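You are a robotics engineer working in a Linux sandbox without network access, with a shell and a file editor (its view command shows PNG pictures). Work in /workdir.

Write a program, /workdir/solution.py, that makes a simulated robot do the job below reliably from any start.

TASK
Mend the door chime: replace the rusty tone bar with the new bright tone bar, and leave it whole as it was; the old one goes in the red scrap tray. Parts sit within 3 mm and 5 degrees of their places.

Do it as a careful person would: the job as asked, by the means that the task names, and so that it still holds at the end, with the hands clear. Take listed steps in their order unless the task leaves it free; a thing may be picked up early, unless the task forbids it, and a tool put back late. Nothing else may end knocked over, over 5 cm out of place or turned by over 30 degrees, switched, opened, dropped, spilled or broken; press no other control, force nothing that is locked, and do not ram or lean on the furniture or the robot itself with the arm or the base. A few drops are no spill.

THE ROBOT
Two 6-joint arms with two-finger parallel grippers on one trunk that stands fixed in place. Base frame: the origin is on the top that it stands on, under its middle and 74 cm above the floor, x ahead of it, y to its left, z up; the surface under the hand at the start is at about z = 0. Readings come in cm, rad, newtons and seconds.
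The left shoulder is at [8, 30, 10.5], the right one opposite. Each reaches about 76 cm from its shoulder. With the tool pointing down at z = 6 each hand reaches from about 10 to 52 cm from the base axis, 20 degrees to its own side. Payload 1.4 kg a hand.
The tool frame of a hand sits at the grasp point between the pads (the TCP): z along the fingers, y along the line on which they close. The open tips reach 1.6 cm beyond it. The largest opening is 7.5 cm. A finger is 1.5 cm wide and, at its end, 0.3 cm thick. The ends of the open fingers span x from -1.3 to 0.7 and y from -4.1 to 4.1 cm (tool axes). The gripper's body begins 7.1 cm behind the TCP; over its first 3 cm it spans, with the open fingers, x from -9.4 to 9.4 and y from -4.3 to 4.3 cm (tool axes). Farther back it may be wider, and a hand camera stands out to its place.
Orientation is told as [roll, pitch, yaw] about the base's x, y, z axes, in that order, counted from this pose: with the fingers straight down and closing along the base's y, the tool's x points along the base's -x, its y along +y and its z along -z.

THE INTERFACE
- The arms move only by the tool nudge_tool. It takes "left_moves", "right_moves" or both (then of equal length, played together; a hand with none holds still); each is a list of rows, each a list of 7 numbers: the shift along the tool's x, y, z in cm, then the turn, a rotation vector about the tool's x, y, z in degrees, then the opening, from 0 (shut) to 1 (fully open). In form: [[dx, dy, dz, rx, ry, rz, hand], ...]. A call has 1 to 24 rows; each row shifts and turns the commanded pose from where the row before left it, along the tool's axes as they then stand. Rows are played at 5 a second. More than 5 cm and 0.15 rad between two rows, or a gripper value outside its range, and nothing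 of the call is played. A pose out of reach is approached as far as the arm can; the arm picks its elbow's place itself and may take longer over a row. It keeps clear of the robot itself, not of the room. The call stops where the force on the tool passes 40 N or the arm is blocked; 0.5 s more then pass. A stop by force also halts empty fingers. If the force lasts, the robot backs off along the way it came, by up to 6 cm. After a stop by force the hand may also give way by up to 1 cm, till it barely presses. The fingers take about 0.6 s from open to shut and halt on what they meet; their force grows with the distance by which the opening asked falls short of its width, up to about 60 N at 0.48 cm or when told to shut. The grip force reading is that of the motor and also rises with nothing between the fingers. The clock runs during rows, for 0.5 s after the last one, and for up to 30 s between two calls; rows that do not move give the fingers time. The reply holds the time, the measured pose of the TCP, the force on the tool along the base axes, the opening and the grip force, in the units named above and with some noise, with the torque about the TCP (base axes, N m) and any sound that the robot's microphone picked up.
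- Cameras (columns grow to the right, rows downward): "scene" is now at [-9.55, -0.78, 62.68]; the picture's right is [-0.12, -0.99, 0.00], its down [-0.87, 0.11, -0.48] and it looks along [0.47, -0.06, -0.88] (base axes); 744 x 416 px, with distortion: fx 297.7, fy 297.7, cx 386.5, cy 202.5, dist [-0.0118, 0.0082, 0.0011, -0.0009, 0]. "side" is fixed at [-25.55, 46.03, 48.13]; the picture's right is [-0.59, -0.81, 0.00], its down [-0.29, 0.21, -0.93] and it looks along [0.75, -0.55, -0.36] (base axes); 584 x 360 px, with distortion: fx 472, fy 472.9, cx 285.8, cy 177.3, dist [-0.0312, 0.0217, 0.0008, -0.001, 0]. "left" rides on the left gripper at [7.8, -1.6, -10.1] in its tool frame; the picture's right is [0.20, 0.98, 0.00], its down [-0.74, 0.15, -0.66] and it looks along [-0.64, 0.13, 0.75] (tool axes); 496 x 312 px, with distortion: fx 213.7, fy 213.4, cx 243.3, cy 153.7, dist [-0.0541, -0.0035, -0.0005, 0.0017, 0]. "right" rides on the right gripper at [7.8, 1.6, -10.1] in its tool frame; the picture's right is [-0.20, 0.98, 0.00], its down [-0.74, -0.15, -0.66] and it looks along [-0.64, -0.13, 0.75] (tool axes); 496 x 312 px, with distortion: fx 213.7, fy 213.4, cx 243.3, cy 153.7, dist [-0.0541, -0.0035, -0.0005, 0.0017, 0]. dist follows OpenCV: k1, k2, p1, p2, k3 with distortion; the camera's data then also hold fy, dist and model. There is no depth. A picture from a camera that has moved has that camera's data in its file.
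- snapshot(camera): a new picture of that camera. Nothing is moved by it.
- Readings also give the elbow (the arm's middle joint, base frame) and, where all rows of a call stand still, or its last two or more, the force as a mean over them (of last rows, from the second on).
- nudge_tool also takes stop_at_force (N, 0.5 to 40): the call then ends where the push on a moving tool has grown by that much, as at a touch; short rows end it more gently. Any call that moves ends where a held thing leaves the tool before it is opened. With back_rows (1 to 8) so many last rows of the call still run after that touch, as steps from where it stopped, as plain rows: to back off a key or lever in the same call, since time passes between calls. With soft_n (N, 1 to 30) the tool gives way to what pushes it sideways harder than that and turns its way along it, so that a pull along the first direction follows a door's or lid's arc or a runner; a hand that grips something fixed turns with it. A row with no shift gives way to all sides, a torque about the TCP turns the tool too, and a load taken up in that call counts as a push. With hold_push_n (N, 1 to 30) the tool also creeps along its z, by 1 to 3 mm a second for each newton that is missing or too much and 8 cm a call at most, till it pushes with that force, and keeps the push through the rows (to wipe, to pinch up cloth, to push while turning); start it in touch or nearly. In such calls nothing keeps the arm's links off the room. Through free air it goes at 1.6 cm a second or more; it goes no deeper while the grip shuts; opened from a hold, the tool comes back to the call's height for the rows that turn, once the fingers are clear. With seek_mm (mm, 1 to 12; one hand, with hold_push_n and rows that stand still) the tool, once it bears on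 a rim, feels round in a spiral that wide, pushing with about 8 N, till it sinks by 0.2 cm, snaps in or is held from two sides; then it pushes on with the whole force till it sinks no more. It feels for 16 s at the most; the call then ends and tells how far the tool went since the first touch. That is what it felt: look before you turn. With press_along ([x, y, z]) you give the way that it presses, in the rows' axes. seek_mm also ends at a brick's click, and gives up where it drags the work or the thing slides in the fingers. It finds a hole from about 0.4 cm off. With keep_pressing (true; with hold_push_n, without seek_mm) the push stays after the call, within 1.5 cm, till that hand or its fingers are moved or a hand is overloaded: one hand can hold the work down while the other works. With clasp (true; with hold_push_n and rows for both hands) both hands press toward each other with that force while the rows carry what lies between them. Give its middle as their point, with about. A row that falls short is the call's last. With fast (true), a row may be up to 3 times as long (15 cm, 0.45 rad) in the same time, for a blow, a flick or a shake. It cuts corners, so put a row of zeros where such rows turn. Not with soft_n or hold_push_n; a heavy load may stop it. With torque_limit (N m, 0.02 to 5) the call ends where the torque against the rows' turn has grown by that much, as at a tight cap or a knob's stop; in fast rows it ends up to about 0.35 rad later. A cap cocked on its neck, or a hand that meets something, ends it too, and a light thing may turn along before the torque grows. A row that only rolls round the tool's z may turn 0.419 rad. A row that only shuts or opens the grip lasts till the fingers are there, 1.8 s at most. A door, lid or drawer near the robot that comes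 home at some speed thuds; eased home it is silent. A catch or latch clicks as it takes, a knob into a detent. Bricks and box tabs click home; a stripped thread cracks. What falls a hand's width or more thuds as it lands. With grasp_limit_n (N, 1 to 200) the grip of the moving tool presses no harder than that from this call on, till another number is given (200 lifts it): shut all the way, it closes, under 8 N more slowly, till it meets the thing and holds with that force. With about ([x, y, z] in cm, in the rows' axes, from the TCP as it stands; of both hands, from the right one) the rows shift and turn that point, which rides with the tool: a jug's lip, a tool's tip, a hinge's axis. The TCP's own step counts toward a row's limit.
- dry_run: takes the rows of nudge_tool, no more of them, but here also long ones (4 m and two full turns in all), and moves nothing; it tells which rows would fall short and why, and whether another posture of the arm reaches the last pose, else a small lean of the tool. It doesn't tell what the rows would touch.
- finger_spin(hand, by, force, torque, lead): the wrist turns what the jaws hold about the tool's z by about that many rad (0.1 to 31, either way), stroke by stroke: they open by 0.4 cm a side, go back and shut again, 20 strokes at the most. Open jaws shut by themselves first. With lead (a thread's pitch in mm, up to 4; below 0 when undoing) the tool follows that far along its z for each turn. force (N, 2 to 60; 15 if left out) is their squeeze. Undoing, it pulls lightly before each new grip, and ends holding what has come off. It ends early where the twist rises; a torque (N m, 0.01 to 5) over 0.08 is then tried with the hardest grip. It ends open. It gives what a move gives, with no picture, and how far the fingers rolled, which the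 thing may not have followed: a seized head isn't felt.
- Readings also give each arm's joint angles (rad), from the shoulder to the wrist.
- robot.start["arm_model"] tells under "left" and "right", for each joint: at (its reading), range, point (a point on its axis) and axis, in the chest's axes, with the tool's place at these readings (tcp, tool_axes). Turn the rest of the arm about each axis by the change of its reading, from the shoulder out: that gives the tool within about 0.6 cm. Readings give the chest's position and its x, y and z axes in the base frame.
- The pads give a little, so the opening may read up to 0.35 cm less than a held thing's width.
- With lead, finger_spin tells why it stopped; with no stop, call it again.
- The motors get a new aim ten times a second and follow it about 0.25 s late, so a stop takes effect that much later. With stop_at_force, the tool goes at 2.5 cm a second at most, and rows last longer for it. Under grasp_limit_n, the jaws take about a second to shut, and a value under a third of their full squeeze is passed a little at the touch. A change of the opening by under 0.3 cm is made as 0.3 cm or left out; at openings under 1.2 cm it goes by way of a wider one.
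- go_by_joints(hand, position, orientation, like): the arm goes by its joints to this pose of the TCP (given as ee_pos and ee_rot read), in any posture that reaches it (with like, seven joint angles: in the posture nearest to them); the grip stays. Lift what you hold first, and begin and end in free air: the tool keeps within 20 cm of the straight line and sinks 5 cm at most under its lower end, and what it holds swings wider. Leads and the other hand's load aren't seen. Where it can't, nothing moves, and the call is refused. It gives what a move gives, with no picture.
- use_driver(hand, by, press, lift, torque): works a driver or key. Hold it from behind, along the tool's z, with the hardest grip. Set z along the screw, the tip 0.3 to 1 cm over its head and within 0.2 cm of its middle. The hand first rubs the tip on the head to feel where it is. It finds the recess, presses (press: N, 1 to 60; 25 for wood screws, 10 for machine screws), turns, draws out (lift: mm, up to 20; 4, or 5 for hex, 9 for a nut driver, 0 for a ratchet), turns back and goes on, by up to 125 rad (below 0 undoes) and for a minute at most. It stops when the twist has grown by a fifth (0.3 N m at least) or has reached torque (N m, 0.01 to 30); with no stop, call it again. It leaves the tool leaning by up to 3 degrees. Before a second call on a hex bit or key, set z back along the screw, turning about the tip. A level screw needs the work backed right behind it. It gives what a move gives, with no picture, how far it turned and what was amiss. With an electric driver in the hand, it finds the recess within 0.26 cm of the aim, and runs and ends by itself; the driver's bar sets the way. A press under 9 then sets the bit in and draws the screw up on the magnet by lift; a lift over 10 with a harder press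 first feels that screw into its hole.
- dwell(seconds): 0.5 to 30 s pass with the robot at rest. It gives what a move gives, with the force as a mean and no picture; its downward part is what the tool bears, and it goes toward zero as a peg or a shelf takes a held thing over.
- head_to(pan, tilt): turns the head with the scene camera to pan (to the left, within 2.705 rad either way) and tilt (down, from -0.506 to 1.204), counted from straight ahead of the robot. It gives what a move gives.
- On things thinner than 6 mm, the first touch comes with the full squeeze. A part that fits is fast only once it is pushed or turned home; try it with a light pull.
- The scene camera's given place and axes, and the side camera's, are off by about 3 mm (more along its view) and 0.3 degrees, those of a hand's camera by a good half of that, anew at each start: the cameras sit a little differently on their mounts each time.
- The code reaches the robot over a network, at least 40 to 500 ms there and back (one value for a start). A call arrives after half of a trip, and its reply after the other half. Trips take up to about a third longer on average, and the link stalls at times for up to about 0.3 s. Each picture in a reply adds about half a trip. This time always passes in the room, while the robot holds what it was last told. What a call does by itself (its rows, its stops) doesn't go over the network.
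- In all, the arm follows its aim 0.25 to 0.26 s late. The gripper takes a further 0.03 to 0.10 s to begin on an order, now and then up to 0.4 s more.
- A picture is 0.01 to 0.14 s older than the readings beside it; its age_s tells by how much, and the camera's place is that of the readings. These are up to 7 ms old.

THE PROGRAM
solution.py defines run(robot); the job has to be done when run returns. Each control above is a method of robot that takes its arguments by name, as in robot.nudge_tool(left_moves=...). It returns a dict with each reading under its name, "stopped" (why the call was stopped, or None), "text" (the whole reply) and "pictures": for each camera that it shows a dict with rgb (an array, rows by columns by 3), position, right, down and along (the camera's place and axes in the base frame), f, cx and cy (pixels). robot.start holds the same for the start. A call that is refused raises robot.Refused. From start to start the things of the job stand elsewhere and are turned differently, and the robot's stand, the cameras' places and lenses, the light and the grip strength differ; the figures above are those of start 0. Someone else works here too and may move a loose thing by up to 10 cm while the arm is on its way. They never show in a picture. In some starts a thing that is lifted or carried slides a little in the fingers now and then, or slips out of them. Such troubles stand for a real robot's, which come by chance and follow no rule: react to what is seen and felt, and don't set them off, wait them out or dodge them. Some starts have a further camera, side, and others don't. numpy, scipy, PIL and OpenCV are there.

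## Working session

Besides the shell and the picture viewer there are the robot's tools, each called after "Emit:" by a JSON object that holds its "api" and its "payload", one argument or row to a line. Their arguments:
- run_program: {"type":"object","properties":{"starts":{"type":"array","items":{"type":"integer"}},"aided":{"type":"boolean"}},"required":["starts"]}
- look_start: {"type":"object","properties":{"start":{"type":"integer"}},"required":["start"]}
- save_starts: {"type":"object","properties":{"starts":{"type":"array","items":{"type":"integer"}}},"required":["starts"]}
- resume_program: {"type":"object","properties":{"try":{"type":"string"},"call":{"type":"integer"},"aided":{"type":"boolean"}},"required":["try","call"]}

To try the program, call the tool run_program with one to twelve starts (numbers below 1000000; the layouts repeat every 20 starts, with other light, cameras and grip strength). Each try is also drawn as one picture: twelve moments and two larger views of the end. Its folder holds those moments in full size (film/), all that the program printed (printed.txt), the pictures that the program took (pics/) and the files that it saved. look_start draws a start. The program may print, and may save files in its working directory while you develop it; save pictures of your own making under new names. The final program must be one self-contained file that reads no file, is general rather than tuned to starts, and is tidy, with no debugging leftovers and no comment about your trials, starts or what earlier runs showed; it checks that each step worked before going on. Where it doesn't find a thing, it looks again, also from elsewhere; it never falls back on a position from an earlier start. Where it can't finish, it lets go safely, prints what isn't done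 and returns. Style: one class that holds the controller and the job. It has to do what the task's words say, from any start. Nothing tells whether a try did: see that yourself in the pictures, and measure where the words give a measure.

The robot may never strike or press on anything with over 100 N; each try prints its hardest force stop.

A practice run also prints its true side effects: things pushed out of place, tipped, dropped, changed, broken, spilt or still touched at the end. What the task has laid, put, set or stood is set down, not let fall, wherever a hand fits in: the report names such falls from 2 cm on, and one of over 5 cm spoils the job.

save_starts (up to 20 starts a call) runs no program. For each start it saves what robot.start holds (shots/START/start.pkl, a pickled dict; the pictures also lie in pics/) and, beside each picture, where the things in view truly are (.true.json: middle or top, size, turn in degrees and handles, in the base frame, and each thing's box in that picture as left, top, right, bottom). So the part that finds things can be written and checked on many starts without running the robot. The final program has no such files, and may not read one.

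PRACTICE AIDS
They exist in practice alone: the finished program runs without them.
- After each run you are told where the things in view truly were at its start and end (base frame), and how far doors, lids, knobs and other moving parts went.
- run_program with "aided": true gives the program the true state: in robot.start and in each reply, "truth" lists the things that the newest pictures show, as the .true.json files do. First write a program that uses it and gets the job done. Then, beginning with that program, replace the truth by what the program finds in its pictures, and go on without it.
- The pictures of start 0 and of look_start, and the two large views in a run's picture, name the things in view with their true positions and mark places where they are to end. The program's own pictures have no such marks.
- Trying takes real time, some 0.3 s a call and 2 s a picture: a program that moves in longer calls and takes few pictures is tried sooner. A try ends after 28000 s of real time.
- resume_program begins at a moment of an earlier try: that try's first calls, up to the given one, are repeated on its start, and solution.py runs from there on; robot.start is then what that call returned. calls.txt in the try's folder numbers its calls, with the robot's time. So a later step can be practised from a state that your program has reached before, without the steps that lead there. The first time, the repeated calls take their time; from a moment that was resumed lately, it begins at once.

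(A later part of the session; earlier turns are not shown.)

```bash
cd /workdir && ls && ls runs && ls runs/005_start0 && wc -l src/*.py dev/*.py && cat runs/005_start0/log.txt | head -400
```

```text
dev
pics
runs
shots
solution.py
src
start0
002_start0
003_start0
004_start0
004_start6
005_start0
calls.pkl
calls.txt
film
film.png
log.txt
pics
printed.txt
solution.py
   60 src/a_geom.py
   61 src/b_model.py
  303 src/c_vision.py
  367 src/d_job.py
   48 dev/ba.py
   44 dev/base.py
   15 dev/draw.py
   29 dev/e1.py
   26 dev/e2.py
   42 dev/e3.py
   29 dev/err.py
   44 dev/fing.py
   50 dev/hook.py
   28 dev/kin.py
   40 dev/m1.py
   26 dev/m2.py
   18 dev/model0.py
   10 dev/mont.py
   38 dev/replay.py
   15 dev/sol.py
   12 dev/t1.py
   21 dev/t2.py
  166 dev/vis0.py
 1492 total
  1   4.0 move r tip [-0.01 -0.24 12.54] lead [0.01 0.23 0.04] F [-0.7 -0.3 -0.6] w 6.01 off [-0.01 -0.23 -0.04]
  2   4.0 look right sc 1.00 sup 376 x [-0.46 -0.23 0.11][1.8 1.6 -3.0] g [0.8 0.9 0.9]
  3   5.5 move r tip [0.08 -0.06 10.53] lead [-0.07 0.07 -0.33] F [-0.1 -0.2 0.8] w 5.18 off [0.07 -0.07 0.33]
  4   5.5 look right sc 1.00 sup 348 x [0.01 -0.01 -0.04][0.0 0.1 0.0] g [0.8 0.8 0.9]
  5   7.3 move r tip [0.00 -0.07 8.29] lead [0.00 0.08 -0.17] F [0.5 -0.4 -0.2] w 5.18 off [-0.00 -0.08 0.18]
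  6   7.3 look right sc 1.00 sup 350 x [0.01 0.01 -0.01][0.0 -0.0 0.1] g [0.8 0.9 0.9]
  7   9.2 settled r tip [0.04 0.01 8.12] lead [-0.03 0.07 -0.26] F [0.0 -0.2 0.3] w 4.72 off [0.03 -0.00 0.11]
  9  11.3 settled r tip [0.01 0.05 6.53] lead [-0.04 -0.05 -0.29] F [1.3 -0.6 0.8] w 4.72 off [0.01 0.05 -0.00]
 10  11.3 look right sc 0.95 sup 322 x [-0.01 0.04 -0.02][-0.1 0.0 0.0] g [0.8 0.8 0.8]
 11  12.8 gripped r tip [-0.05 -0.02 6.49] lead [0.05 0.01 -0.26] F [1.1 0.9 1.9] w 3.53 
 12  12.8 look right sc 0.96 sup 329 x [0.01 0.00 0.02][-0.1 0.0 -0.0] g [0.8 0.9 0.9]
 13  14.3 pull r tip [-0.06 -0.05 6.52] lead [0.06 0.05 0.22] F [-5.3 -1.0 -2.9] w 3.53 thing [-0.03 -0.05 2.02][-0.1 0.1 -0.1] 
 14  15.4 pull r tip [-0.10 -0.03 6.55] lead [0.08 0.02 0.70] F [-4.2 -1.3 -5.3] w 3.56 thing [-0.10 -0.05 2.04][-0.4 0.6 0.1] 
 15   HEARD : pop
 15  16.6 pull r tip [-0.18 -0.07 7.19] lead [0.15 0.06 0.56] F [-0.4 -0.4 -2.4] w 3.53 thing [-0.20 -0.10 2.69][-0.5 0.8 0.1] 
 16  18.0 pull r tip [-0.18 -0.13 7.75] lead [0.14 0.12 0.50] F [-1.6 -1.5 -3.0] w 3.53 thing [-0.21 -0.18 3.25][-0.7 0.9 0.0] 
 17  19.7 move r tip [0.03 -0.03 10.43] lead [-0.10 0.01 0.28] F [0.9 0.4 -1.3] w 3.53 thing [0.02 -0.05 5.92][-0.3 0.6 -0.0] off [0.09 -0.01 -0.28]
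 18  19.7 look right sc 1.00 sup 11 x [-0.01 -0.01 -0.02][0.0 -0.1 0.0] g [0.8 0.9 0.9]
 18  19.7 held cover sc 1.00 sup 328 at [0.07 0.01 5.92][0.2 0.1 0.0] x [-0.03 0.02 -0.03][0.5 -0.7 -0.1]
 19  24.4 move r tip [-17.85 7.07 5.19] lead [0.02 -0.06 0.08] F [0.0 0.2 -1.4] w 3.53 thing [-17.86 7.10 0.73][-0.1 0.4 -0.2] off [-0.02 0.06 -0.07]
 20  24.4 look right sc 0.92 sup 94 x [-0.38 0.09 -0.20][-0.0 -0.3 -0.0] g [0.7 0.8 0.8]
 20  24.4 held cover sc 0.99 sup 325 at [-17.73 6.66 0.44][-0.7 0.4 -0.2] x [0.00 -0.00 -0.00][0.0 -0.0 0.0]
 21   STOP stopped in row 4 (right hand): the force on the tool changed by as much as was asked; the commanded pose now lies on the row's lin
 21  26.4 laid r tip [-17.73 6.88 4.61] lead [0.00 0.00 0.00] F [0.3 -0.3 -0.2] w 3.53 thing [-17.71 6.92 0.14][0.0 0.3 -0.2] 
 23  29.0 move r tip [-17.68 6.67 7.40] lead [0.04 0.10 0.22] F [-0.4 0.2 -1.1] w 4.75 off [-0.04 -0.10 -0.21]
 24  29.0 look right sc 0.92 sup 95 x [-0.04 -0.04 -0.03][-0.1 -0.1 -0.0] g [0.9 0.9 0.9]
 24  29.0 see cover sc 1.00 sup 324 at [-17.70 6.91 0.02][0.3 0.2 -0.3] x [0.10 -0.14 0.02][0.3 0.2 -0.2]
 25  32.1 move r tip [-3.92 -4.02 8.49] lead [-0.04 0.01 -0.59] F [-0.1 0.1 -0.3] w 3.24 off [0.06 -0.01 0.60]
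 26  32.1 look right sc 0.95 sup 202 x [0.13 -0.03 0.20][-0.3 0.0 0.2] g [0.7 0.8 0.9]
 27  33.8 move r tip [-3.77 -4.19 6.19] lead [-0.18 0.10 -0.56] F [0.3 -0.2 -0.7] w 3.24 off [0.21 -0.17 0.41]
 28  33.8 look right sc 0.97 sup 199 x [0.10 0.01 0.10][-0.1 -0.0 0.1] g [0.7 0.7 0.8]
 29  35.2 settled r tip [-4.03 -4.07 5.54] lead [-0.13 0.12 -0.40] F [1.1 -0.5 0.5] w 2.74 off [-0.03 -0.07 -0.15]
 32  38.2 settled r tip [-4.02 -4.03 4.26] lead [-0.22 0.21 -0.44] F [0.2 -0.3 0.3] w 2.74 off [-0.01 -0.03 -0.03]
 33  38.2 look right sc 0.97 sup 179 x [-0.02 0.08 0.10][-0.1 -0.0 -0.0] g [0.7 0.8 0.8]
 34  39.6 gripped r tip [-4.07 -4.07 4.29] lead [-0.11 0.21 -0.40] F [-0.7 -0.1 0.8] w 1.48 
 35  39.6 look right sc 0.97 sup 139 x [0.00 0.01 0.03][-0.0 0.0 -0.0] g [0.7 0.7 0.7]
 36  41.2 pull r tip [-4.10 -4.05 4.34] lead [-0.08 0.19 0.07] F [-0.7 -0.4 -3.4] w 1.48 thing [-4.04 -3.98 3.92][-0.1 0.2 0.0] 
 37  42.4 pull r tip [-4.12 -4.05 4.38] lead [-0.07 0.19 0.52] F [0.4 0.4 -5.0] w 1.48 thing [-4.06 -3.98 3.96][-0.2 0.3 0.0] 
 38   HEARD : pop
 38  43.6 pull r tip [-4.14 -4.02 5.16] lead [-0.07 0.17 0.20] F [-1.2 0.4 -0.2] w 1.48 thing [-4.08 -3.95 4.74][-0.1 0.4 -0.1] 
 39  44.9 move r tip [-4.05 -4.09 6.23] lead [-0.03 0.02 0.07] F [-0.8 -1.4 -1.0] w 1.48 thing [-3.99 -4.03 5.81][-0.3 0.1 0.1] off [0.01 -0.02 -0.09]
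 40  44.9 look right sc 0.96 sup 139 x [0.02 0.01 0.04][-0.1 0.0 -0.0] g [0.8 0.8 0.9]
 40  44.9 held keeper sc 1.00 sup 11 at [-3.96 -3.91 5.76][-0.4 0.0 0.1] x [-0.10 0.01 0.07][-0.0 -0.0 -0.0]
 41  49.2 move r tip [3.06 -18.22 2.96] lead [-0.10 0.01 -0.55] F [2.1 -0.6 0.4] w 1.48 thing [3.11 -18.05 2.49][-0.7 -0.6 0.2] off [0.09 -0.02 0.49]
 42  49.2 look right sc 0.70 sup 44 x [0.06 0.04 0.14][-0.0 0.2 -0.0] g [0.7 0.8 0.9]
 42  49.2 held keeper sc 1.00 sup 6 at [3.13 -18.09 2.56][-0.7 -0.5 0.0] x [-0.02 0.00 -0.01][0.0 0.1 -0.0]
 43  51.4 laid r tip [3.25 -18.15 1.88] lead [-0.27 -0.03 -0.60] F [1.7 -0.3 0.2] w 1.48 thing [3.30 -17.96 1.42][-0.5 -0.6 0.2] 
 45  54.0 move r tip [3.19 -18.21 4.60] lead [-0.08 -0.05 0.02] F [-0.2 0.3 -0.5] w 2.70 off [0.08 0.05 -0.05]
 46  54.0 look right sc 0.86 sup 76 x [0.03 0.06 0.11][-0.0 0.2 -0.1] g [0.8 0.9 1.0]
 46  54.0 see keeper sc 1.00 sup 40 at [3.26 -18.13 1.20][0.0 -0.0 -0.0] x [0.26 -0.13 -0.00][0.0 -0.0 -0.0]
 47  57.6 move r tip [-3.89 4.05 8.23] lead [-0.14 -0.06 -0.44] F [0.1 0.1 0.7] w 3.20 off [0.11 0.05 0.34]
 48  57.6 look right sc 0.98 sup 184 x [-0.08 0.01 -0.05][0.0 -0.1 -0.0] g [0.8 0.9 0.9]
 49  59.0 move r tip [-3.87 3.94 6.08] lead [-0.13 0.12 -0.25] F [-1.0 -0.4 -0.5] w 3.20 off [0.12 -0.06 0.29]
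 50  59.0 look right sc 0.98 sup 184 x [-0.02 -0.01 -0.06][-0.0 -0.1 0.1] g [0.8 0.9 1.0]
 52  61.6 settled r tip [-4.02 4.00 5.60] lead [-0.18 0.05 -0.23] F [0.0 0.1 0.8] w 2.70 off [-0.03 0.00 -0.09]
 58  67.2 settled r tip [-4.02 3.98 4.18] lead [-0.14 0.00 -0.12] F [0.7 0.3 0.0] w 2.70 off [-0.02 -0.01 -0.10]
 59  67.2 look right sc 0.94 sup 174 x [-0.06 0.03 -0.10][0.0 -0.1 0.0] g [0.7 0.7 0.8]
 60  68.7 gripped r tip [-4.03 3.90 4.18] lead [-0.11 0.05 -0.20] F [-0.3 2.0 1.2] w 1.48 
 61  68.7 look right sc 0.90 sup 140 x [0.04 -0.02 0.01][-0.0 -0.0 0.0] g [0.7 0.8 0.9]
 62  70.2 pull r tip [-4.07 3.95 4.23] lead [-0.09 0.04 0.28] F [0.4 -0.3 -3.3] w 1.48 thing [-4.02 4.01 3.93][0.0 0.0 -0.0] 
 63  71.2 pull r tip [-4.09 3.93 4.25] lead [-0.08 0.06 0.77] F [-0.2 0.6 -5.0] w 1.48 thing [-4.04 3.98 3.95][-0.1 0.2 0.0] 
 64  72.4 pull r tip [-4.13 3.88 4.27] lead [-0.04 0.10 1.25] F [-0.3 -0.4 -9.6] w 1.48 thing [-4.08 3.94 3.97][-0.2 0.3 0.1] 
 65   HEARD : pop
 65  73.5 pull r tip [-4.11 4.03 5.34] lead [-0.06 -0.05 0.71] F [0.5 -0.4 -1.3] w 1.48 thing [-4.06 4.09 5.04][-0.3 0.4 0.3] 
 66  74.3 move r tip [-4.03 3.97 5.92] lead [-0.03 -0.05 0.29] F [-0.7 0.1 -1.8] w 1.48 thing [-3.98 4.03 5.62][-0.4 0.4 0.3] off [0.03 0.04 -0.28]
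 67  74.3 look right sc 0.95 sup 141 x [-0.00 -0.02 -0.09][-0.0 -0.1 0.0] g [0.8 0.9 1.0]
 67  74.3 held keeper sc 1.00 sup 11 at [-3.91 4.13 5.46][-0.7 0.4 0.3] x [-0.12 -0.01 0.07][-0.0 0.0 0.0]
 68  79.6 move r tip [7.13 -18.16 3.04] lead [-0.16 -0.05 -0.61] F [-0.4 -0.4 0.2] w 1.48 thing [7.19 -17.98 2.69][-0.3 -0.3 -0.1] off [0.18 0.04 0.69]
 69  79.6 look right sc 0.61 sup 36 x [0.05 0.01 0.14][0.1 0.1 -0.0] g [0.8 0.9 1.0]
 69  79.6 held keeper sc 0.53 sup 6 at [7.20 -17.92 2.83][-0.4 -0.2 0.0] x [-0.01 0.01 -0.01][-0.0 -0.0 -0.0]
 70  81.6 laid r tip [7.21 -18.08 1.94] lead [-0.24 -0.11 -0.65] F [-0.8 0.2 0.5] w 1.48 thing [7.27 -17.88 1.60][-0.2 -0.4 0.1] 
 72  84.2 move r tip [7.23 -18.11 4.81] lead [-0.03 -0.02 0.11] F [-0.7 -0.9 -0.1] w 2.70 off [0.02 0.02 -0.13]
 73  84.2 look right sc 0.69 sup 57 x [0.02 0.01 0.06][0.1 0.1 -0.0] g [0.8 0.8 1.0]
 73  84.2 see keeper sc 1.00 sup 40 at [7.27 -18.06 1.20][0.0 -0.0 -0.0] x [0.27 -0.06 -0.00][0.0 -0.0 -0.0]
 74  86.6 move r tip [-2.40 -25.40 9.08] lead [-0.11 -0.12 -0.47] F [0.9 0.3 0.5] w 2.70 off [0.10 0.10 0.43]
 75  86.6 look right sc 0.94 sup 16 x [0.11 0.01 0.06][-0.1 0.1 0.0] g [0.7 0.8 0.9]
 75  86.6 see bright bar sc 0.98 sup 35 at [-2.48 -25.54 2.00][-0.0 0.0 0.0] x [0.02 -0.04 0.00][-0.0 0.0 0.0]
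 76  91.2 move l tip [-3.76 0.19 9.20] lead [-0.23 -0.20 -0.66] F [0.0 -0.9 0.5] w 7.49 off [0.23 0.20 0.66]
 77  91.2 look left sc 0.98 sup 170 x [1.03 0.75 0.12][2.4 2.7 0.7] g [1.1 1.0 1.1]
 78  92.8 move l tip [-4.10 0.16 6.98] lead [0.10 -0.16 -0.33] F [-1.0 1.1 0.3] w 3.82 off [-0.10 0.16 0.33]
 79  92.8 look left sc 0.97 sup 171 x [-0.01 -0.00 -0.03][0.0 0.1 0.0] g [0.9 0.9 0.9]
 80  94.6 move l tip [-3.98 0.06 4.83] lead [-0.02 -0.06 -0.27] F [-2.0 1.8 -1.4] w 3.82 off [0.02 0.07 0.28]
 81  94.6 look left sc 0.95 sup 158 x [-0.05 0.01 -0.05][-0.1 0.0 -0.0] g [1.0 0.9 0.9]
 82  95.8 settled l tip [-3.96 -0.08 4.65] lead [-0.05 0.02 -0.42] F [0.2 0.4 0.5] w 3.31 off [0.03 -0.07 0.20]
 89 102.1 settled l tip [-3.95 -0.07 3.73] lead [-0.02 -0.13 0.27] F [-0.7 0.8 -0.6] w 3.31 off [0.04 -0.07 0.24]
 90 102.1 look left sc 0.91 sup 131 x [-0.08 0.03 -0.03][-0.1 -0.1 -0.0] g [1.0 0.9 0.9]
 91 103.6 gripped l tip [-4.11 -0.04 3.71] lead [0.10 -0.11 0.23] F [-0.1 -0.3 0.1] w 2.09 
 92 103.6 look left sc 0.95 sup 125 x [0.03 -0.03 -0.00][-0.1 0.0 -0.0] g [0.9 0.8 0.8]
 93 105.1 pull l tip [-4.09 -0.01 4.03] lead [0.09 -0.16 0.43] F [-1.9 0.4 -1.2] w 2.09 thing [-4.00 0.06 3.90][0.1 0.1 0.1] 
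 94 106.2 pull l tip [-4.17 -0.00 4.53] lead [0.16 -0.16 0.44] F [-0.4 0.0 -1.5] w 2.09 thing [-4.08 0.07 4.40][0.1 0.0 0.0] 
 95 107.4 move l tip [-4.17 -0.01 6.13] lead [0.07 -0.06 0.09] F [-0.3 -1.8 -0.8] w 2.09 thing [-4.08 0.07 6.01][0.4 0.1 0.1] off [-0.07 0.06 -0.09]
 96 107.4 look left sc 0.99 sup 135 x [0.01 -0.04 -0.07][-0.1 0.0 0.0] g [0.9 0.9 0.9]
 96 107.4 held rusty bar sc 0.90 sup 29 at [-4.06 0.22 6.09][1.1 -0.1 -0.3] x [-0.01 -0.09 -0.16][0.1 0.7 0.3]
 97 112.5 move l tip [-2.19 25.99 2.83] lead [0.16 -0.10 -0.11] F [0.3 0.2 0.1] w 2.09 thing [-2.19 26.14 2.85][0.5 -0.1 0.1] off [-0.19 0.13 0.15]
 98 112.5 look left sc 0.82 sup 14 x [0.22 0.09 0.34][0.4 0.4 -0.2] g [0.8 1.0 0.9]
 98 112.5 held rusty bar sc 0.00 sup 0 at [-2.11 26.29 2.86][0.5 -0.3 0.1] x [0.00 0.00 0.00][0.0 0.0 0.0]
 99 114.5 laid l tip [-2.04 25.91 1.66] lead [0.03 -0.03 -0.13] F [1.2 0.7 0.8] w 2.09 thing [-2.05 26.06 1.67][0.5 -0.1 -0.1] 
101 117.0 move l tip [-2.17 25.99 4.24] lead [0.12 -0.02 0.31] F [0.3 -0.2 -0.2] w 3.28 off [-0.12 0.01 -0.32]
102 117.0 look left sc 0.66 sup 16 x [0.20 -0.01 0.34][0.4 0.4 -0.2] g [0.8 1.1 0.9]
102 117.0 see rusty bar sc 0.00 sup 0 at [-2.00 26.00 1.90][0.0 -0.0 -0.0] x [0.00 0.00 0.00][0.0 0.0 0.0]
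103 118.6 move l tip [-2.12 25.87 10.18] lead [-0.02 0.12 0.45] F [-1.2 -0.2 -0.8] w 3.28 off [0.03 -0.12 -0.46]
104 119.7 move r tip [-2.40 -25.63 5.46] lead [-0.06 0.04 -0.65] F [-1.0 0.4 -0.5] w 3.78 off [0.06 -0.08 0.60]
105 119.7 look right sc 1.00 sup 12 x [0.04 0.01 0.06][-0.1 0.0 0.0] g [0.7 0.8 0.9]
105 119.7 see bright bar sc 0.93 sup 41 at [-2.56 -25.64 1.99][-0.0 0.0 -0.1] x [-0.08 -0.10 -0.01][-0.0 -0.0 -0.1]
106 121.3 move r tip [-2.34 -25.67 3.39] lead [-0.21 0.02 -0.65] F [1.2 -0.8 -0.4] w 3.78 off [0.21 -0.03 0.64]
107 121.3 look right sc 0.95 sup 10 x [0.01 0.02 0.06][-0.1 0.0 0.0] g [0.6 0.7 0.8]
107 121.3 see bright bar sc 0.94 sup 47 at [-2.57 -25.66 1.99][-0.0 0.0 -0.1] x [-0.01 -0.02 -0.00][0.0 -0.0 0.0]
108 122.7 settled r tip [-2.57 -25.63 2.57] lead [-0.18 -0.00 -0.50] F [-0.4 -0.3 -0.3] w 3.28 off [-0.01 0.03 -0.07]
115 129.0 settled r tip [-2.51 -25.65 1.66] lead [-0.35 0.09 -0.35] F [0.6 -0.3 -0.3] w 3.28 off [0.06 0.01 -0.03]
116 129.0 look right sc 0.45 sup 4 x [-0.01 0.06 0.01][-0.1 0.0 0.0] g [0.7 0.7 0.8]
117 130.4 gripped r tip [-2.63 -25.61 1.62] lead [-0.23 0.05 -0.31] F [1.1 0.4 0.2] w 2.09 
118 130.4 look right sc 0.55 sup 6 x [-0.01 0.05 0.05][-0.1 0.0 0.0] g [0.7 0.7 0.8]
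118 130.4 see bright bar sc 0.91 sup 38 at [-2.59 -25.59 1.99][-0.0 0.0 0.1] x [-0.02 0.07 -0.00][0.0 0.0 0.2]
119 132.0 pull r tip [-2.96 -25.55 1.74] lead [0.08 0.00 0.07] F [0.5 0.5 -0.3] w 2.09 thing [-2.92 -25.53 2.12][0.1 0.6 0.1] 
120 133.1 pull r tip [-2.90 -25.54 2.20] lead [0.02 -0.01 0.11] F [-0.3 -0.6 -1.0] w 2.09 thing [-2.85 -25.52 2.58][0.1 0.6 0.1] 
121 134.4 pull r tip [-2.97 -25.59 2.78] lead [0.09 0.04 0.03] F [-0.8 -1.2 -1.8] w 2.09 thing [-2.92 -25.57 3.16][0.1 0.7 0.0] 
122 136.2 move r tip [-2.71 -25.59 5.37] lead [0.06 -0.01 0.05] F [-0.2 -0.1 -0.5] w 2.09 thing [-2.66 -25.57 5.75][0.2 0.6 0.0] off [-0.06 0.01 -0.04]
123 136.2 look right sc 0.85 sup 11 x [-0.01 0.04 0.07][-0.2 0.0 -0.0] g [0.7 0.8 0.8]
123 136.2 held bright bar sc 0.76 sup 30 at [-2.65 -25.37 5.65][-0.4 0.6 -0.1] x [-0.19 0.01 0.07][0.0 0.3 0.2]
124 141.1 move r tip [-3.97 -0.33 5.79] lead [-0.06 0.11 -0.11] F [-0.8 -0.8 -0.5] w 2.09 thing [-3.95 -0.11 6.11][-0.1 0.1 0.1] off [0.06 -0.11 0.11]
125 141.1 look right sc 0.99 sup 117 x [-0.04 0.07 -0.03][-0.1 0.1 -0.1] g [0.8 0.9 1.0]
125 141.1 held bright bar sc 0.73 sup 29 at [-3.85 -0.15 6.03][0.0 0.0 0.2] x [-0.00 -0.01 0.04][-0.0 -0.3 -0.1]
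126 142.6 move r tip [-3.95 -0.17 5.26] lead [-0.11 -0.03 -0.27] F [-0.4 -0.1 -0.4] w 2.09 thing [-3.92 0.06 5.54][0.2 0.2 0.2] off [0.09 0.05 0.29]
127 142.6 look right sc 0.99 sup 116 x [-0.03 0.01 -0.04][-0.0 -0.0 -0.1] g [0.7 0.8 0.9]
127 142.6 held bright bar sc 0.70 sup 28 at [-3.90 0.01 5.39][-0.0 0.1 0.2] x [-0.01 -0.00 0.01][-0.0 -0.0 -0.0]
128 143.9 settled r tip [-4.04 -0.27 4.97] lead [-0.11 0.02 -0.22] F [1.6 1.4 -0.6] w 2.09 thing [-4.01 -0.04 5.24][-0.1 0.1 0.2] off [-0.00 -0.03 -0.01]
129 143.9 look right sc 0.99 sup 115 x [-0.04 0.02 -0.01][-0.0 0.0 -0.1] g [0.8 0.8 0.9]
129 143.9 held bright bar sc 0.68 sup 27 at [-3.95 -0.07 5.17][-0.3 0.1 0.2] x [-0.00 -0.00 0.00][0.0 -0.0 0.0]
133 147.8 settled r tip [-3.99 -0.24 4.97] lead [-0.08 -0.02 -0.10] F [0.9 0.8 0.6] w 2.09 thing [-3.95 -0.01 5.25][0.0 -0.0 -0.2] off [0.05 -0.01 -0.01]
134 147.8 look right sc 0.98 sup 114 x [0.05 -0.04 -0.03][0.0 -0.0 0.0] g [0.7 0.8 0.9]
134 147.8 held bright bar sc 0.70 sup 28 at [-3.99 0.04 5.18][-0.3 0.0 -0.2] x [-0.00 -0.00 0.00][-0.0 0.0 0.0]
135 149.2 push r tip [-3.99 -0.12 4.88] lead [-0.12 -0.10 -0.33] F [-0.3 0.2 -0.5] w 2.09 thing [-3.95 0.12 5.15][0.1 -0.2 -0.2] 
136 150.1 push r tip [-4.01 -0.15 4.70] lead [-0.10 -0.07 -0.44] F [-0.4 -0.1 0.2] w 2.09 thing [-3.96 0.09 4.97][0.1 -0.2 -0.2] 
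137 151.2 push r tip [-4.09 -0.16 4.36] lead [-0.02 -0.07 -0.38] F [0.1 0.2 -0.4] w 2.09 thing [-4.05 0.08 4.62][0.0 -0.0 -0.1] 
< truncated lines 180-188 >
...ght bar sc 0.90 sup 38 at [-3.95 0.06 3.61][-0.0 -0.0 -0.2] x [0.05 0.06 0.01][-0.0 -0.0 -0.2]
146 160.9 move r tip [3.50 -18.14 6.08] lead [-0.24 0.02 -0.84] F [0.7 -0.1 1.2] w 3.31 off [0.22 0.00 0.90]
147 160.9 look right sc 0.99 sup 106 x [0.03 -0.01 0.13][0.0 0.1 -0.0] g [0.8 0.9 1.0]
147 160.9 see keeper sc 1.00 sup 38 at [3.26 -18.17 1.20][0.0 -0.0 0.0] x [-0.00 -0.04 -0.00][0.0 -0.0 0.0]
148 162.6 move r tip [3.45 -18.22 3.61] lead [-0.17 0.03 -0.65] F [-0.7 0.2 -0.6] w 3.31 off [0.18 -0.04 0.53]
149 162.6 look right sc 0.81 sup 61 x [0.03 0.00 0.13][0.0 0.1 -0.0] g [0.8 0.8 0.9]
149 162.6 see keeper sc 1.00 sup 40 at [3.27 -18.19 1.20][0.1 -0.0 0.0] x [0.01 -0.02 0.00][0.0 0.0 -0.0]
151 164.9 settled r tip [3.18 -18.21 2.84] lead [-0.16 -0.05 -0.60] F [0.0 0.7 0.6] w 2.70 off [-0.09 -0.01 -0.14]
157 170.6 settled r tip [3.23 -18.20 1.50] lead [-0.23 -0.07 -0.20] F [0.5 0.0 0.3] w 2.70 off [-0.03 -0.01 -0.08]
158 170.6 look right sc 0.74 sup 34 x [0.03 0.04 0.10][0.0 0.1 -0.0] g [0.7 0.8 0.9]
159 172.0 gripped r tip [3.20 -18.16 1.57] lead [-0.17 -0.09 -0.18] F [0.2 0.3 -0.7] w 1.12 
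160 172.0 look right sc 0.65 sup 23 x [0.00 0.02 0.02][-0.0 0.0 0.0] g [0.8 0.8 0.9]
160 172.0 see keeper sc 0.70 sup 5 at [3.09 -18.09 1.19][0.1 -0.0 0.0] x [-0.17 0.10 -0.00][-0.0 -0.0 0.0]
161 173.6 pull r tip [3.12 -18.19 1.87] lead [-0.09 -0.07 -0.00] F [-0.1 0.2 -0.7] w 1.12 thing [3.17 -18.22 1.48][-0.1 0.0 0.2] 
162 174.9 pull r tip [3.07 -18.18 2.34] lead [-0.05 -0.07 -0.00] F [-0.3 0.1 -0.5] w 1.12 thing [3.12 -18.21 1.95][-0.0 0.0 0.2] 
163 176.2 move r tip [3.24 -18.20 3.56] lead [-0.03 0.03 0.00] F [-0.1 0.4 -0.1] w 1.12 thing [3.28 -18.23 3.16][-0.1 0.0 0.2] off [0.02 -0.04 -0.03]
164 176.2 look right sc 0.59 sup 33 x [0.01 0.05 0.04][-0.0 0.1 -0.0] g [0.8 0.9 1.0]
164 176.2 held keeper sc 0.81 sup 6 at [3.35 -17.99 3.25][-0.3 0.0 0.2] x [-0.13 -0.02 0.00][0.0 0.0 -0.0]
165 179.8 move r tip [-4.01 -4.25 6.56] lead [-0.11 0.15 -0.23] F [1.1 -0.1 0.5] w 1.33 thing [-3.94 -4.15 6.19][-0.1 0.2 0.4] off [0.07 -0.15 0.19]
166 179.8 look right sc 0.99 sup 116 x [-0.08 0.05 0.08][-0.1 -0.0 -0.1] g [0.7 0.8 0.9]
166 179.8 held keeper sc 1.00 sup 9 at [-3.92 -4.10 6.11][-0.5 0.2 0.4] x [-0.07 0.02 0.09][-0.0 0.1 -0.0]
167 181.3 move r tip [-4.00 -4.17 6.06] lead [-0.06 0.02 -0.40] F [0.6 -0.5 0.2] w 1.48 thing [-3.96 -3.98 5.62][-0.1 0.0 0.3] off [0.04 0.02 0.37]
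168 181.3 look right sc 0.98 sup 113 x [0.01 -0.00 0.02][-0.1 -0.0 -0.0] g [0.7 0.8 0.9]
168 181.3 held keeper sc 1.00 sup 11 at [-3.94 -3.94 5.57][-0.6 -0.0 0.3] x [-0.04 -0.02 0.07][0.0 0.2 0.0]
173 185.9 settled r tip [-4.06 -4.26 5.76] lead [-0.00 0.02 -0.12] F [0.1 -0.3 0.3] w 1.48 thing [-4.00 -4.02 5.25][-0.1 -0.0 -0.1] off [-0.00 -0.02 -0.00]
174 185.9 look right sc 0.98 sup 112 x [0.05 -0.03 0.04][-0.0 -0.0 0.2] g [0.7 0.7 0.8]
174 185.9 held keeper sc 1.00 sup 11 at [-3.99 -3.93 5.23][-0.5 -0.1 0.1] x [-0.03 -0.01 0.04][0.0 0.2 0.0]
175 187.2 settled r tip [-4.04 -4.28 5.81] lead [-0.03 0.04 -0.15] F [-0.2 1.7 1.0] w 1.48 thing [-3.97 -4.01 5.27][0.0 -0.1 0.0] off [0.03 -0.01 0.02]
176 187.2 look right sc 0.97 sup 113 x [0.01 -0.02 -0.00][-0.0 -0.0 0.0] g [0.7 0.7 0.8]
176 187.2 held keeper sc 1.00 sup 11 at [-3.94 -4.01 5.21][-0.5 -0.1 0.1] x [-0.01 0.00 0.02][0.0 0.2 -0.0]
177 188.4 push r tip [-3.93 -4.22 5.77] lead [-0.14 -0.02 -0.42] F [-0.5 0.1 -0.2] w 1.48 thing [-3.86 -3.93 5.21][-0.2 -0.3 0.1] 
178 189.3 push r tip [-4.11 -4.35 5.37] lead [0.04 0.10 -0.34] F [0.1 -0.3 0.1] w 1.48 thing [-4.04 -4.06 4.82][-0.1 -0.1 -0.0] 
179 190.3 push r tip [-4.01 -4.33 5.28] lead [-0.05 0.08 -0.56] F [-0.4 0.1 1.5] w 1.48 thing [-3.94 -4.05 4.73][-0.1 -0.3 -0.1] 
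180 191.4 push r tip [-4.01 -4.32 5.27] lead [-0.05 0.07 -0.85] F [0.1 0.4 4.0] w 1.48 thing [-3.94 -4.04 4.72][-0.1 -0.3 -0.1] 
181 192.3 push r tip [-4.00 -4.33 5.25] lead [-0.06 0.07 -1.13] F [-0.2 0.5 7.4] w 1.48 thing [-3.93 -4.04 4.69][-0.1 -0.3 -0.1] 
182 193.2 push r tip [-4.01 -4.26 5.23] lead [-0.04 0.01 -1.42] F [-0.6 -0.8 8.8] w 1.48 thing [-3.93 -3.98 4.68][0.1 -0.6 -0.1] 
183 194.2 push r tip [-4.01 -4.25 5.22] lead [-0.03 0.00 -1.71] F [0.1 0.0 10.6] w 1.48 thing [-3.93 -3.96 4.66][0.2 -0.8 -0.2] 
184 195.3 push r tip [-3.98 -4.28 5.20] lead [-0.05 0.04 -2.00] F [0.2 -0.1 12.1] w 1.48 thing [-3.90 -3.99 4.64][0.4 -1.2 -0.1] 
185 196.3 push r tip [-3.98 -4.29 5.17] lead [-0.05 0.04 -2.28] F [-1.4 -0.1 13.6] w 1.48 thing [-3.90 -4.00 4.62][0.4 -1.2 -0.1] 
186 196.3 look right sc 0.99 sup 114 x [0.05 0.01 0.16][-0.2 -0.0 0.1] g [0.7 0.8 0.8]
186 196.3 held keeper sc 1.00 sup 12 at [-3.88 -4.01 4.76][0.1 -1.5 -0.1] x [0.01 0.00 -0.01][-0.0 0.1 -0.0]
187 198.4 move r tip [-3.88 -4.28 5.55] lead [-0.08 0.00 -0.26] F [0.3 -0.1 -0.2] w 1.48 thing [-3.80 -4.00 5.01][0.3 -1.7 -0.0] off [0.08 -0.01 0.21]
189 201.0 move r tip [-3.79 -4.29 8.46] lead [-0.09 -0.03 -0.01] F [-0.7 -0.6 -0.8] w 2.66 off [0.09 0.02 -0.08]
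190 201.0 look right sc 1.00 sup 114 x [0.02 -0.05 0.03][-0.0 -0.0 0.0] g [0.8 0.9 1.0]
190 201.0 see keeper sc 0.46 sup 18 at [-3.27 -4.71 3.89][0.0 -0.0 0.0] x [0.73 -0.71 -0.01][0.0 -0.0 0.0]
191 204.2 move r tip [7.57 -17.87 5.88] lead [-0.23 -0.22 -0.74] F [1.0 -0.2 0.3] w 3.17 off [0.28 0.20 0.70]
192 204.2 look right sc 0.73 sup 53 x [0.02 -0.05 0.08][0.1 0.1 0.0] g [0.9 0.9 1.0]
192 204.2 see keeper sc 1.00 sup 38 at [7.26 -18.11 1.19][0.0 -0.0 -0.0] x [-0.01 -0.04 -0.00][0.0 -0.0 0.0]
193 205.8 move r tip [7.54 -18.00 3.70] lead [-0.23 -0.12 -0.69] F [1.5 0.4 -0.1] w 3.17 off [0.27 0.11 0.62]
194 205.8 look right sc 0.74 sup 41 x [0.01 -0.01 0.06][0.1 0.0 0.0] g [0.8 0.9 1.0]
194 205.8 see keeper sc 1.00 sup 40 at [7.26 -18.14 1.19][0.1 -0.0 -0.0] x [-0.00 -0.03 0.00][0.0 -0.0 0.0]
195 207.2 settled r tip [7.24 -18.09 3.00] lead [-0.17 -0.17 -0.66] F [0.1 0.9 -0.8] w 2.66 off [-0.02 0.06 0.01]
201 213.2 settled r tip [7.30 -18.11 1.54] lead [-0.20 -0.18 -0.37] F [-0.8 -0.4 -0.1] w 2.66 off [0.05 0.03 -0.04]
202 213.2 look right sc 0.71 sup 34 x [0.01 0.03 0.04][0.1 0.0 -0.0] g [0.9 0.9 1.1]
203 214.5 gripped r tip [7.30 -18.12 1.57] lead [-0.18 -0.16 -0.36] F [-0.5 -0.4 0.6] w 1.12 
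204 214.5 look right sc 0.58 sup 21 x [-0.00 0.00 -0.00][0.0 0.0 -0.0] g [0.8 0.9 1.0]
204 214.5 see keeper sc 0.73 sup 6 at [7.20 -18.07 1.19][0.1 -0.0 -0.0] x [-0.06 0.07 -0.00][-0.0 -0.0 0.0]
205 215.9 pull r tip [7.24 -18.14 1.76] lead [-0.13 -0.14 -0.06] F [0.1 -1.7 0.0] w 1.12 thing [7.19 -18.16 1.39][-0.0 0.2 -0.1] 
206 217.2 pull r tip [7.21 -18.14 2.14] lead [-0.11 -0.14 0.05] F [-0.9 0.3 -0.4] w 1.12 thing [7.16 -18.16 1.77][0.0 0.3 -0.0] 
207 218.5 pull r tip [7.13 -18.19 2.64] lead [-0.04 -0.09 0.05] F [1.5 0.9 0.1] w 1.12 thing [7.09 -18.21 2.27][0.0 0.4 0.0] 
208 219.5 move r tip [7.33 -18.13 3.60] lead [-0.04 0.00 -0.04] F [-1.9 0.2 -1.0] w 1.12 thing [7.29 -18.15 3.23][-0.1 0.2 0.2] off [0.04 -0.00 0.04]
209 219.5 look right sc 0.57 sup 22 x [0.01 0.03 0.02][0.0 0.0 -0.1] g [0.8 0.8 1.0]
209 219.5 held keeper sc 0.82 sup 7 at [7.33 -18.00 3.22][-0.2 0.2 0.1] x [-0.12 0.03 0.01][-0.0 -0.1 0.0]
210 224.4 move r tip [-4.13 3.82 6.60] lead [0.18 0.07 -0.27] F [-1.1 -1.1 -0.1] w 1.37 thing [-4.20 3.92 6.24][-0.3 -0.0 0.5] off [-0.20 -0.07 0.24]
211 224.4 look right sc 1.00 sup 127 x [-0.06 0.04 -0.08][-0.0 -0.1 -0.1] g [0.8 0.9 1.0]
211 224.4 held keeper sc 0.84 sup 8 at [-4.13 3.84 6.08][-0.8 0.1 0.4] x [0.00 -0.02 0.03][0.0 0.2 0.0]
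212 225.8 move r tip [-3.84 4.02 6.24] lead [-0.11 -0.10 -0.57] F [-0.8 0.5 -0.6] w 1.48 thing [-3.89 4.12 5.85][0.0 -0.5 0.3] off [0.10 0.12 0.60]
213 225.8 look right sc 1.00 sup 127 x [-0.02 -0.03 -0.05][0.0 -0.1 0.0] g [0.8 0.8 0.9]
213 225.8 held keeper sc 0.89 sup 11 at [-3.81 4.14 5.70][-0.4 -0.5 0.4] x [-0.05 -0.07 0.06][0.0 0.1 0.0]
216 228.9 settled r tip [-4.03 3.87 5.62] lead [-0.03 -0.05 -0.14] F [-0.4 -0.3 -0.5] w 1.48 thing [-4.01 4.02 5.18][-0.2 -0.1 0.0] off [-0.01 0.02 -0.07]
217 228.9 look right sc 0.98 sup 129 x [0.05 -0.01 -0.09][0.0 -0.1 0.1] g [0.8 0.8 0.9]
217 228.9 held keeper sc 1.00 sup 11 at [-3.97 4.11 5.03][-0.7 -0.2 0.1] x [-0.06 -0.04 0.08][0.0 0.2 0.0]
223 234.5 settled r tip [-4.11 3.77 5.79] lead [0.05 -0.04 -0.03] F [-0.6 -0.6 -0.1] w 1.48 thing [-4.06 3.99 5.28][-0.0 -0.0 0.1] off [-0.06 -0.01 0.03]
224 234.5 look right sc 0.99 sup 131 x [-0.02 0.00 -0.07][-0.0 -0.1 -0.0] g [0.8 0.9 0.9]
224 234.5 held keeper sc 1.00 sup 11 at [-4.04 3.99 5.10][-0.6 0.0 0.1] x [-0.05 -0.01 0.07][0.0 0.2 0.0]
225 235.8 settled r tip [-4.05 3.74 5.76] lead [0.03 -0.06 0.03] F [-1.1 -0.8 -0.7] w 1.48 thing [-3.99 4.02 5.19][-0.2 0.1 -0.1] off [0.02 0.03 -0.05]
226 236.6 push r tip [-3.93 3.77 5.75] lead [-0.08 -0.08 -0.25] F [-0.2 0.2 -0.8] w 1.48 thing [-3.86 4.05 5.19][0.1 -0.2 0.0] 
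227 237.7 push r tip [-3.98 3.72 5.46] lead [-0.04 -0.03 -0.24] F [0.1 0.5 0.0] w 1.48 thing [-3.90 4.00 4.90][0.1 -0.2 0.0] 
228 238.6 push r tip [-3.98 3.75 5.38] lead [-0.03 -0.06 -0.45] F [0.1 -0.4 3.6] w 1.48 thing [-3.91 4.03 4.82][0.1 -0.2 0.0] 
229 239.6 push r tip [-3.98 3.75 5.37] lead [-0.03 -0.06 -0.74] F [-0.3 -0.4 4.1] w 1.48 thing [-3.91 4.03 4.81][0.3 -0.4 -0.0] 
230 240.7 push r tip [-3.97 3.73 5.36] lead [-0.04 -0.04 -1.02] F [0.0 0.8 6.8] w 1.48 thing [-3.90 4.02 4.79][0.3 -0.4 -0.0] 
231 241.8 push r tip [-3.97 3.76 5.34] lead [-0.03 -0.06 -1.31] F [0.3 1.2 7.7] w 1.48 thing [-3.90 4.04 4.78][0.5 -0.7 -0.1] 
232 242.7 push r tip [-3.96 3.74 5.34] lead [-0.03 -0.04 -1.61] F [-0.3 0.9 6.7] w 1.48 thing [-3.88 4.03 4.78][0.7 -1.0 -0.0] 
233 243.6 push r tip [-3.95 3.74 5.29] lead [-0.04 -0.04 -1.85] F [-0.6 -0.1 12.9] w 1.48 thing [-3.87 4.03 4.72][0.7 -1.0 -0.0] 
234 244.4 push r tip [-3.95 3.76 5.29] lead [-0.04 -0.06 -2.15] F [-0.7 0.0 11.7] w 1.48 thing [-3.87 4.05 4.72][0.8 -1.1 -0.1] 
235 244.4 look right sc 0.98 sup 129 x [0.01 -0.02 0.01][-0.0 -0.1 0.1] g [0.8 0.9 1.0]
235 244.4 held keeper sc 1.00 sup 11 at [-3.87 4.06 4.74][0.3 -1.1 0.1] x [-0.01 0.00 0.01][0.0 0.1 -0.0]
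236 246.5 move r tip [-4.03 3.79 5.45] lead [0.07 -0.02 -0.16] F [-0.1 -0.7 -0.5] w 1.48 thing [-3.96 4.09 4.88][0.6 -1.2 0.1] off [-0.06 0.02 0.16]
238 249.1 move r tip [-3.93 3.87 8.02] lead [0.01 -0.05 0.42] F [-1.6 -1.4 -1.2] w 2.66 off [-0.00 0.04 -0.40]
239 249.1 look right sc 0.99 sup 128 x [-0.09 0.01 -0.08][-0.0 -0.1 -0.1] g [0.8 0.9 1.0]
239 249.1 see keeper sc 0.43 sup 17 at [-3.25 3.11 3.90][0.0 0.0 0.0] x [0.75 -0.89 -0.00][0.0 0.0 0.0]
240 251.7 move r tip [-17.71 7.09 8.34] lead [0.02 -0.15 -0.02] F [0.6 0.6 0.6] w 5.18 off [-0.03 0.21 0.11]
241 251.7 look right sc 1.00 sup 58 x [-0.01 -0.06 -0.07][0.2 -0.0 0.0] g [0.8 0.8 0.8]
241 251.7 see cover sc 1.00 sup 339 at [-17.82 6.80 0.16][0.2 0.2 -0.2] x [-0.12 -0.11 0.14][-0.1 0.0 0.1]
242 253.2 move r tip [-17.79 6.92 6.39] lead [0.04 -0.15 -0.07] F [0.9 1.0 0.1] w 5.18 off [0.01 0.15 0.12]
243 253.2 look right sc 1.00 sup 52 x [0.01 -0.04 -0.04][0.1 -0.0 0.1] g [0.8 0.8 0.8]
243 253.2 see cover sc 1.00 sup 346 at [-17.79 6.80 0.16][0.2 0.3 -0.3] x [0.02 -0.00 0.00][0.0 0.0 -0.1]
246 256.8 settled r tip [-17.78 6.74 6.17] lead [0.02 -0.00 0.04] F [-0.2 0.0 -0.7] w 4.68 off [-0.01 -0.04 0.00]
248 259.0 settled r tip [-17.75 6.77 4.79] lead [-0.05 -0.03 -0.30] F [0.4 1.8 1.1] w 4.68 off [0.01 -0.01 0.09]
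249 259.0 look right sc 0.99 sup 52 x [0.02 -0.04 -0.03][0.0 -0.0 0.1] g [0.8 0.9 0.9]
250 260.3 gripped r tip [-17.78 6.78 4.75] lead [-0.05 -0.02 -0.28] F [0.9 0.7 1.5] w 3.53 
251 260.3 look right sc 1.00 sup 56 x [0.00 -0.02 -0.02][-0.0 0.0 0.1] g [0.8 0.8 0.8]
251 260.3 see cover sc 0.98 sup 325 at [-17.76 6.80 0.15][0.1 0.3 -0.3] x [0.04 0.01 -0.01][-0.0 0.0 -0.0]
252 262.0 pull r tip [-17.81 6.78 4.76] lead [-0.04 -0.02 0.20] F [-0.4 -0.7 -1.3] w 3.53 thing [-17.76 6.80 0.18][0.1 0.3 -0.3] 
253 263.1 pull r tip [-17.87 6.55 5.14] lead [0.03 0.19 0.34] F [-0.7 -1.2 -1.7] w 3.53 thing [-17.86 6.54 0.56][-0.3 0.7 -0.3] 
254 264.2 pull r tip [-17.85 6.55 5.47] lead [0.01 0.18 0.53] F [-0.3 0.3 -0.7] w 3.53 thing [-17.84 6.52 0.88][-0.5 0.8 -0.4] 
255 266.9 move r tip [-17.81 6.69 10.51] lead [0.01 0.06 0.46] F [-0.6 -1.1 -2.5] w 3.53 thing [-17.79 6.63 5.93][-0.8 0.7 -0.3] off [0.01 -0.07 -0.43]
256 266.9 look right sc 0.97 sup 56 x [0.04 -0.04 -0.04][0.1 -0.0 0.0] g [0.8 0.9 0.9]
256 266.9 held cover sc 0.99 sup 326 at [-17.88 6.68 5.89][-0.7 0.9 -0.2] x [-0.04 0.05 -0.04][-0.0 -0.2 0.0]
257 271.2 move r tip [0.01 -0.05 8.18] lead [0.01 -0.05 -0.01] F [0.2 1.0 -1.7] w 3.53 thing [0.04 -0.04 3.64][-0.5 -0.1 -0.1] off [0.03 0.01 0.04]
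258 271.2 look right sc 1.00 sup 12 x [-0.02 -0.05 -0.04][0.1 -0.1 0.0] g [0.8 0.9 1.0]
258 271.2 held cover sc 0.99 sup 329 at [0.04 -0.08 3.61][-0.7 -0.1 0.0] x [-0.00 0.00 0.00][0.0 -0.0 -0.0]
259 272.8 move r tip [-0.11 -0.05 7.40] lead [0.09 -0.02 -0.01] F [0.5 0.9 -1.0] w 3.53 thing [-0.09 -0.05 2.86][-0.6 0.0 0.1] off [-0.09 0.01 0.01]
260 272.8 look right sc 1.00 sup 14 x [-0.02 -0.06 -0.04][0.1 -0.1 0.0] g [0.8 0.9 0.9]
260 272.8 held cover sc 0.99 sup 327 at [-0.07 -0.11 2.84][-0.8 0.1 0.1] x [-0.00 -0.00 -0.00][-0.0 -0.0 -0.0]
266 278.6 settled r tip [0.02 0.00 7.40] lead [0.10 -0.02 0.27] F [0.3 -0.1 -1.7] w 3.53 thing [0.03 0.06 2.86][0.2 0.1 0.1] off [0.04 0.05 0.01]
267 278.6 look right sc 0.97 sup 16 x [-0.02 -0.05 -0.04][0.1 -0.1 0.0] g [0.8 0.9 0.9]
267 278.6 held cover sc 0.99 sup 328 at [-0.00 0.01 2.78][-0.1 0.2 0.1] x [-0.00 0.00 -0.00][0.0 -0.0 -0.0]
268 280.1 push r tip [0.01 -0.06 7.13] lead [0.07 0.04 0.20] F [1.1 1.3 -1.4] w 3.53 thing [0.02 0.00 2.59][0.2 0.1 -0.0] 
269 281.1 push r tip [-0.07 0.00 6.90] lead [0.16 -0.03 0.14] F [1.2 0.0 -2.4] w 3.53 thing [-0.06 0.07 2.36][0.1 0.2 0.1] 
270 282.2 push r tip [-0.07 -0.00 6.81] lead [0.17 -0.02 -0.07] F [0.7 0.5 0.1] w 3.53 thing [-0.05 0.07 2.28][0.2 -0.1 0.1] 
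271 283.3 push r tip [-0.07 -0.02 6.77] lead [0.18 -0.00 -0.33] F [1.2 -0.2 1.9] w 3.53 thing [-0.03 0.06 2.23][0.3 -0.3 0.0] 
272 284.2 push r tip [-0.03 -0.04 6.73] lead [0.14 0.02 -0.59] F [1.5 0.4 5.7] w 3.53 thing [0.00 0.04 2.20][0.3 -0.2 0.0] 
273 285.3 push r tip [-0.07 -0.06 6.72] lead [0.18 0.05 -0.88] F [0.9 0.7 7.0] w 3.53 thing [-0.02 0.02 2.18][0.4 -0.4 0.0] 
274 286.1 push r tip [-0.06 -0.07 6.71] lead [0.18 0.06 -1.17] F [1.8 0.3 6.5] w 3.53 thing [-0.01 0.02 2.17][0.5 -0.5 -0.0] 
275 286.1 look right sc 1.00 sup 16 x [-0.01 -0.01 -0.01][0.0 -0.0 0.0] g [0.8 0.9 0.9]
275 286.1 held cover sc 0.99 sup 328 at [-0.05 -0.05 2.16][0.1 -0.4 0.0] x [0.00 0.00 0.00][0.0 0.0 0.0]
276 287.9 move r tip [-0.17 -0.08 6.84] lead [0.11 -0.00 -0.14] F [0.2 -0.2 0.2] w 3.53 thing [-0.10 0.01 2.30][0.5 -0.7 0.1] off [-0.10 0.00 0.14]
278 290.4 move r tip [-0.01 -0.06 9.79] lead [-0.01 0.01 0.20] F [-1.4 -0.3 -1.2] w 4.75 off [0.02 -0.01 -0.19]
279 290.4 look right sc 1.00 sup 41 x [-0.02 0.00 -0.04][0.0 -0.0 -0.0] g [0.7 0.8 0.9]
279 290.4 see cover sc 0.99 sup 329 at [-0.05 0.01 2.16][0.0 -0.1 0.3] x [-0.05 0.01 0.16][0.0 -0.1 0.3]
```

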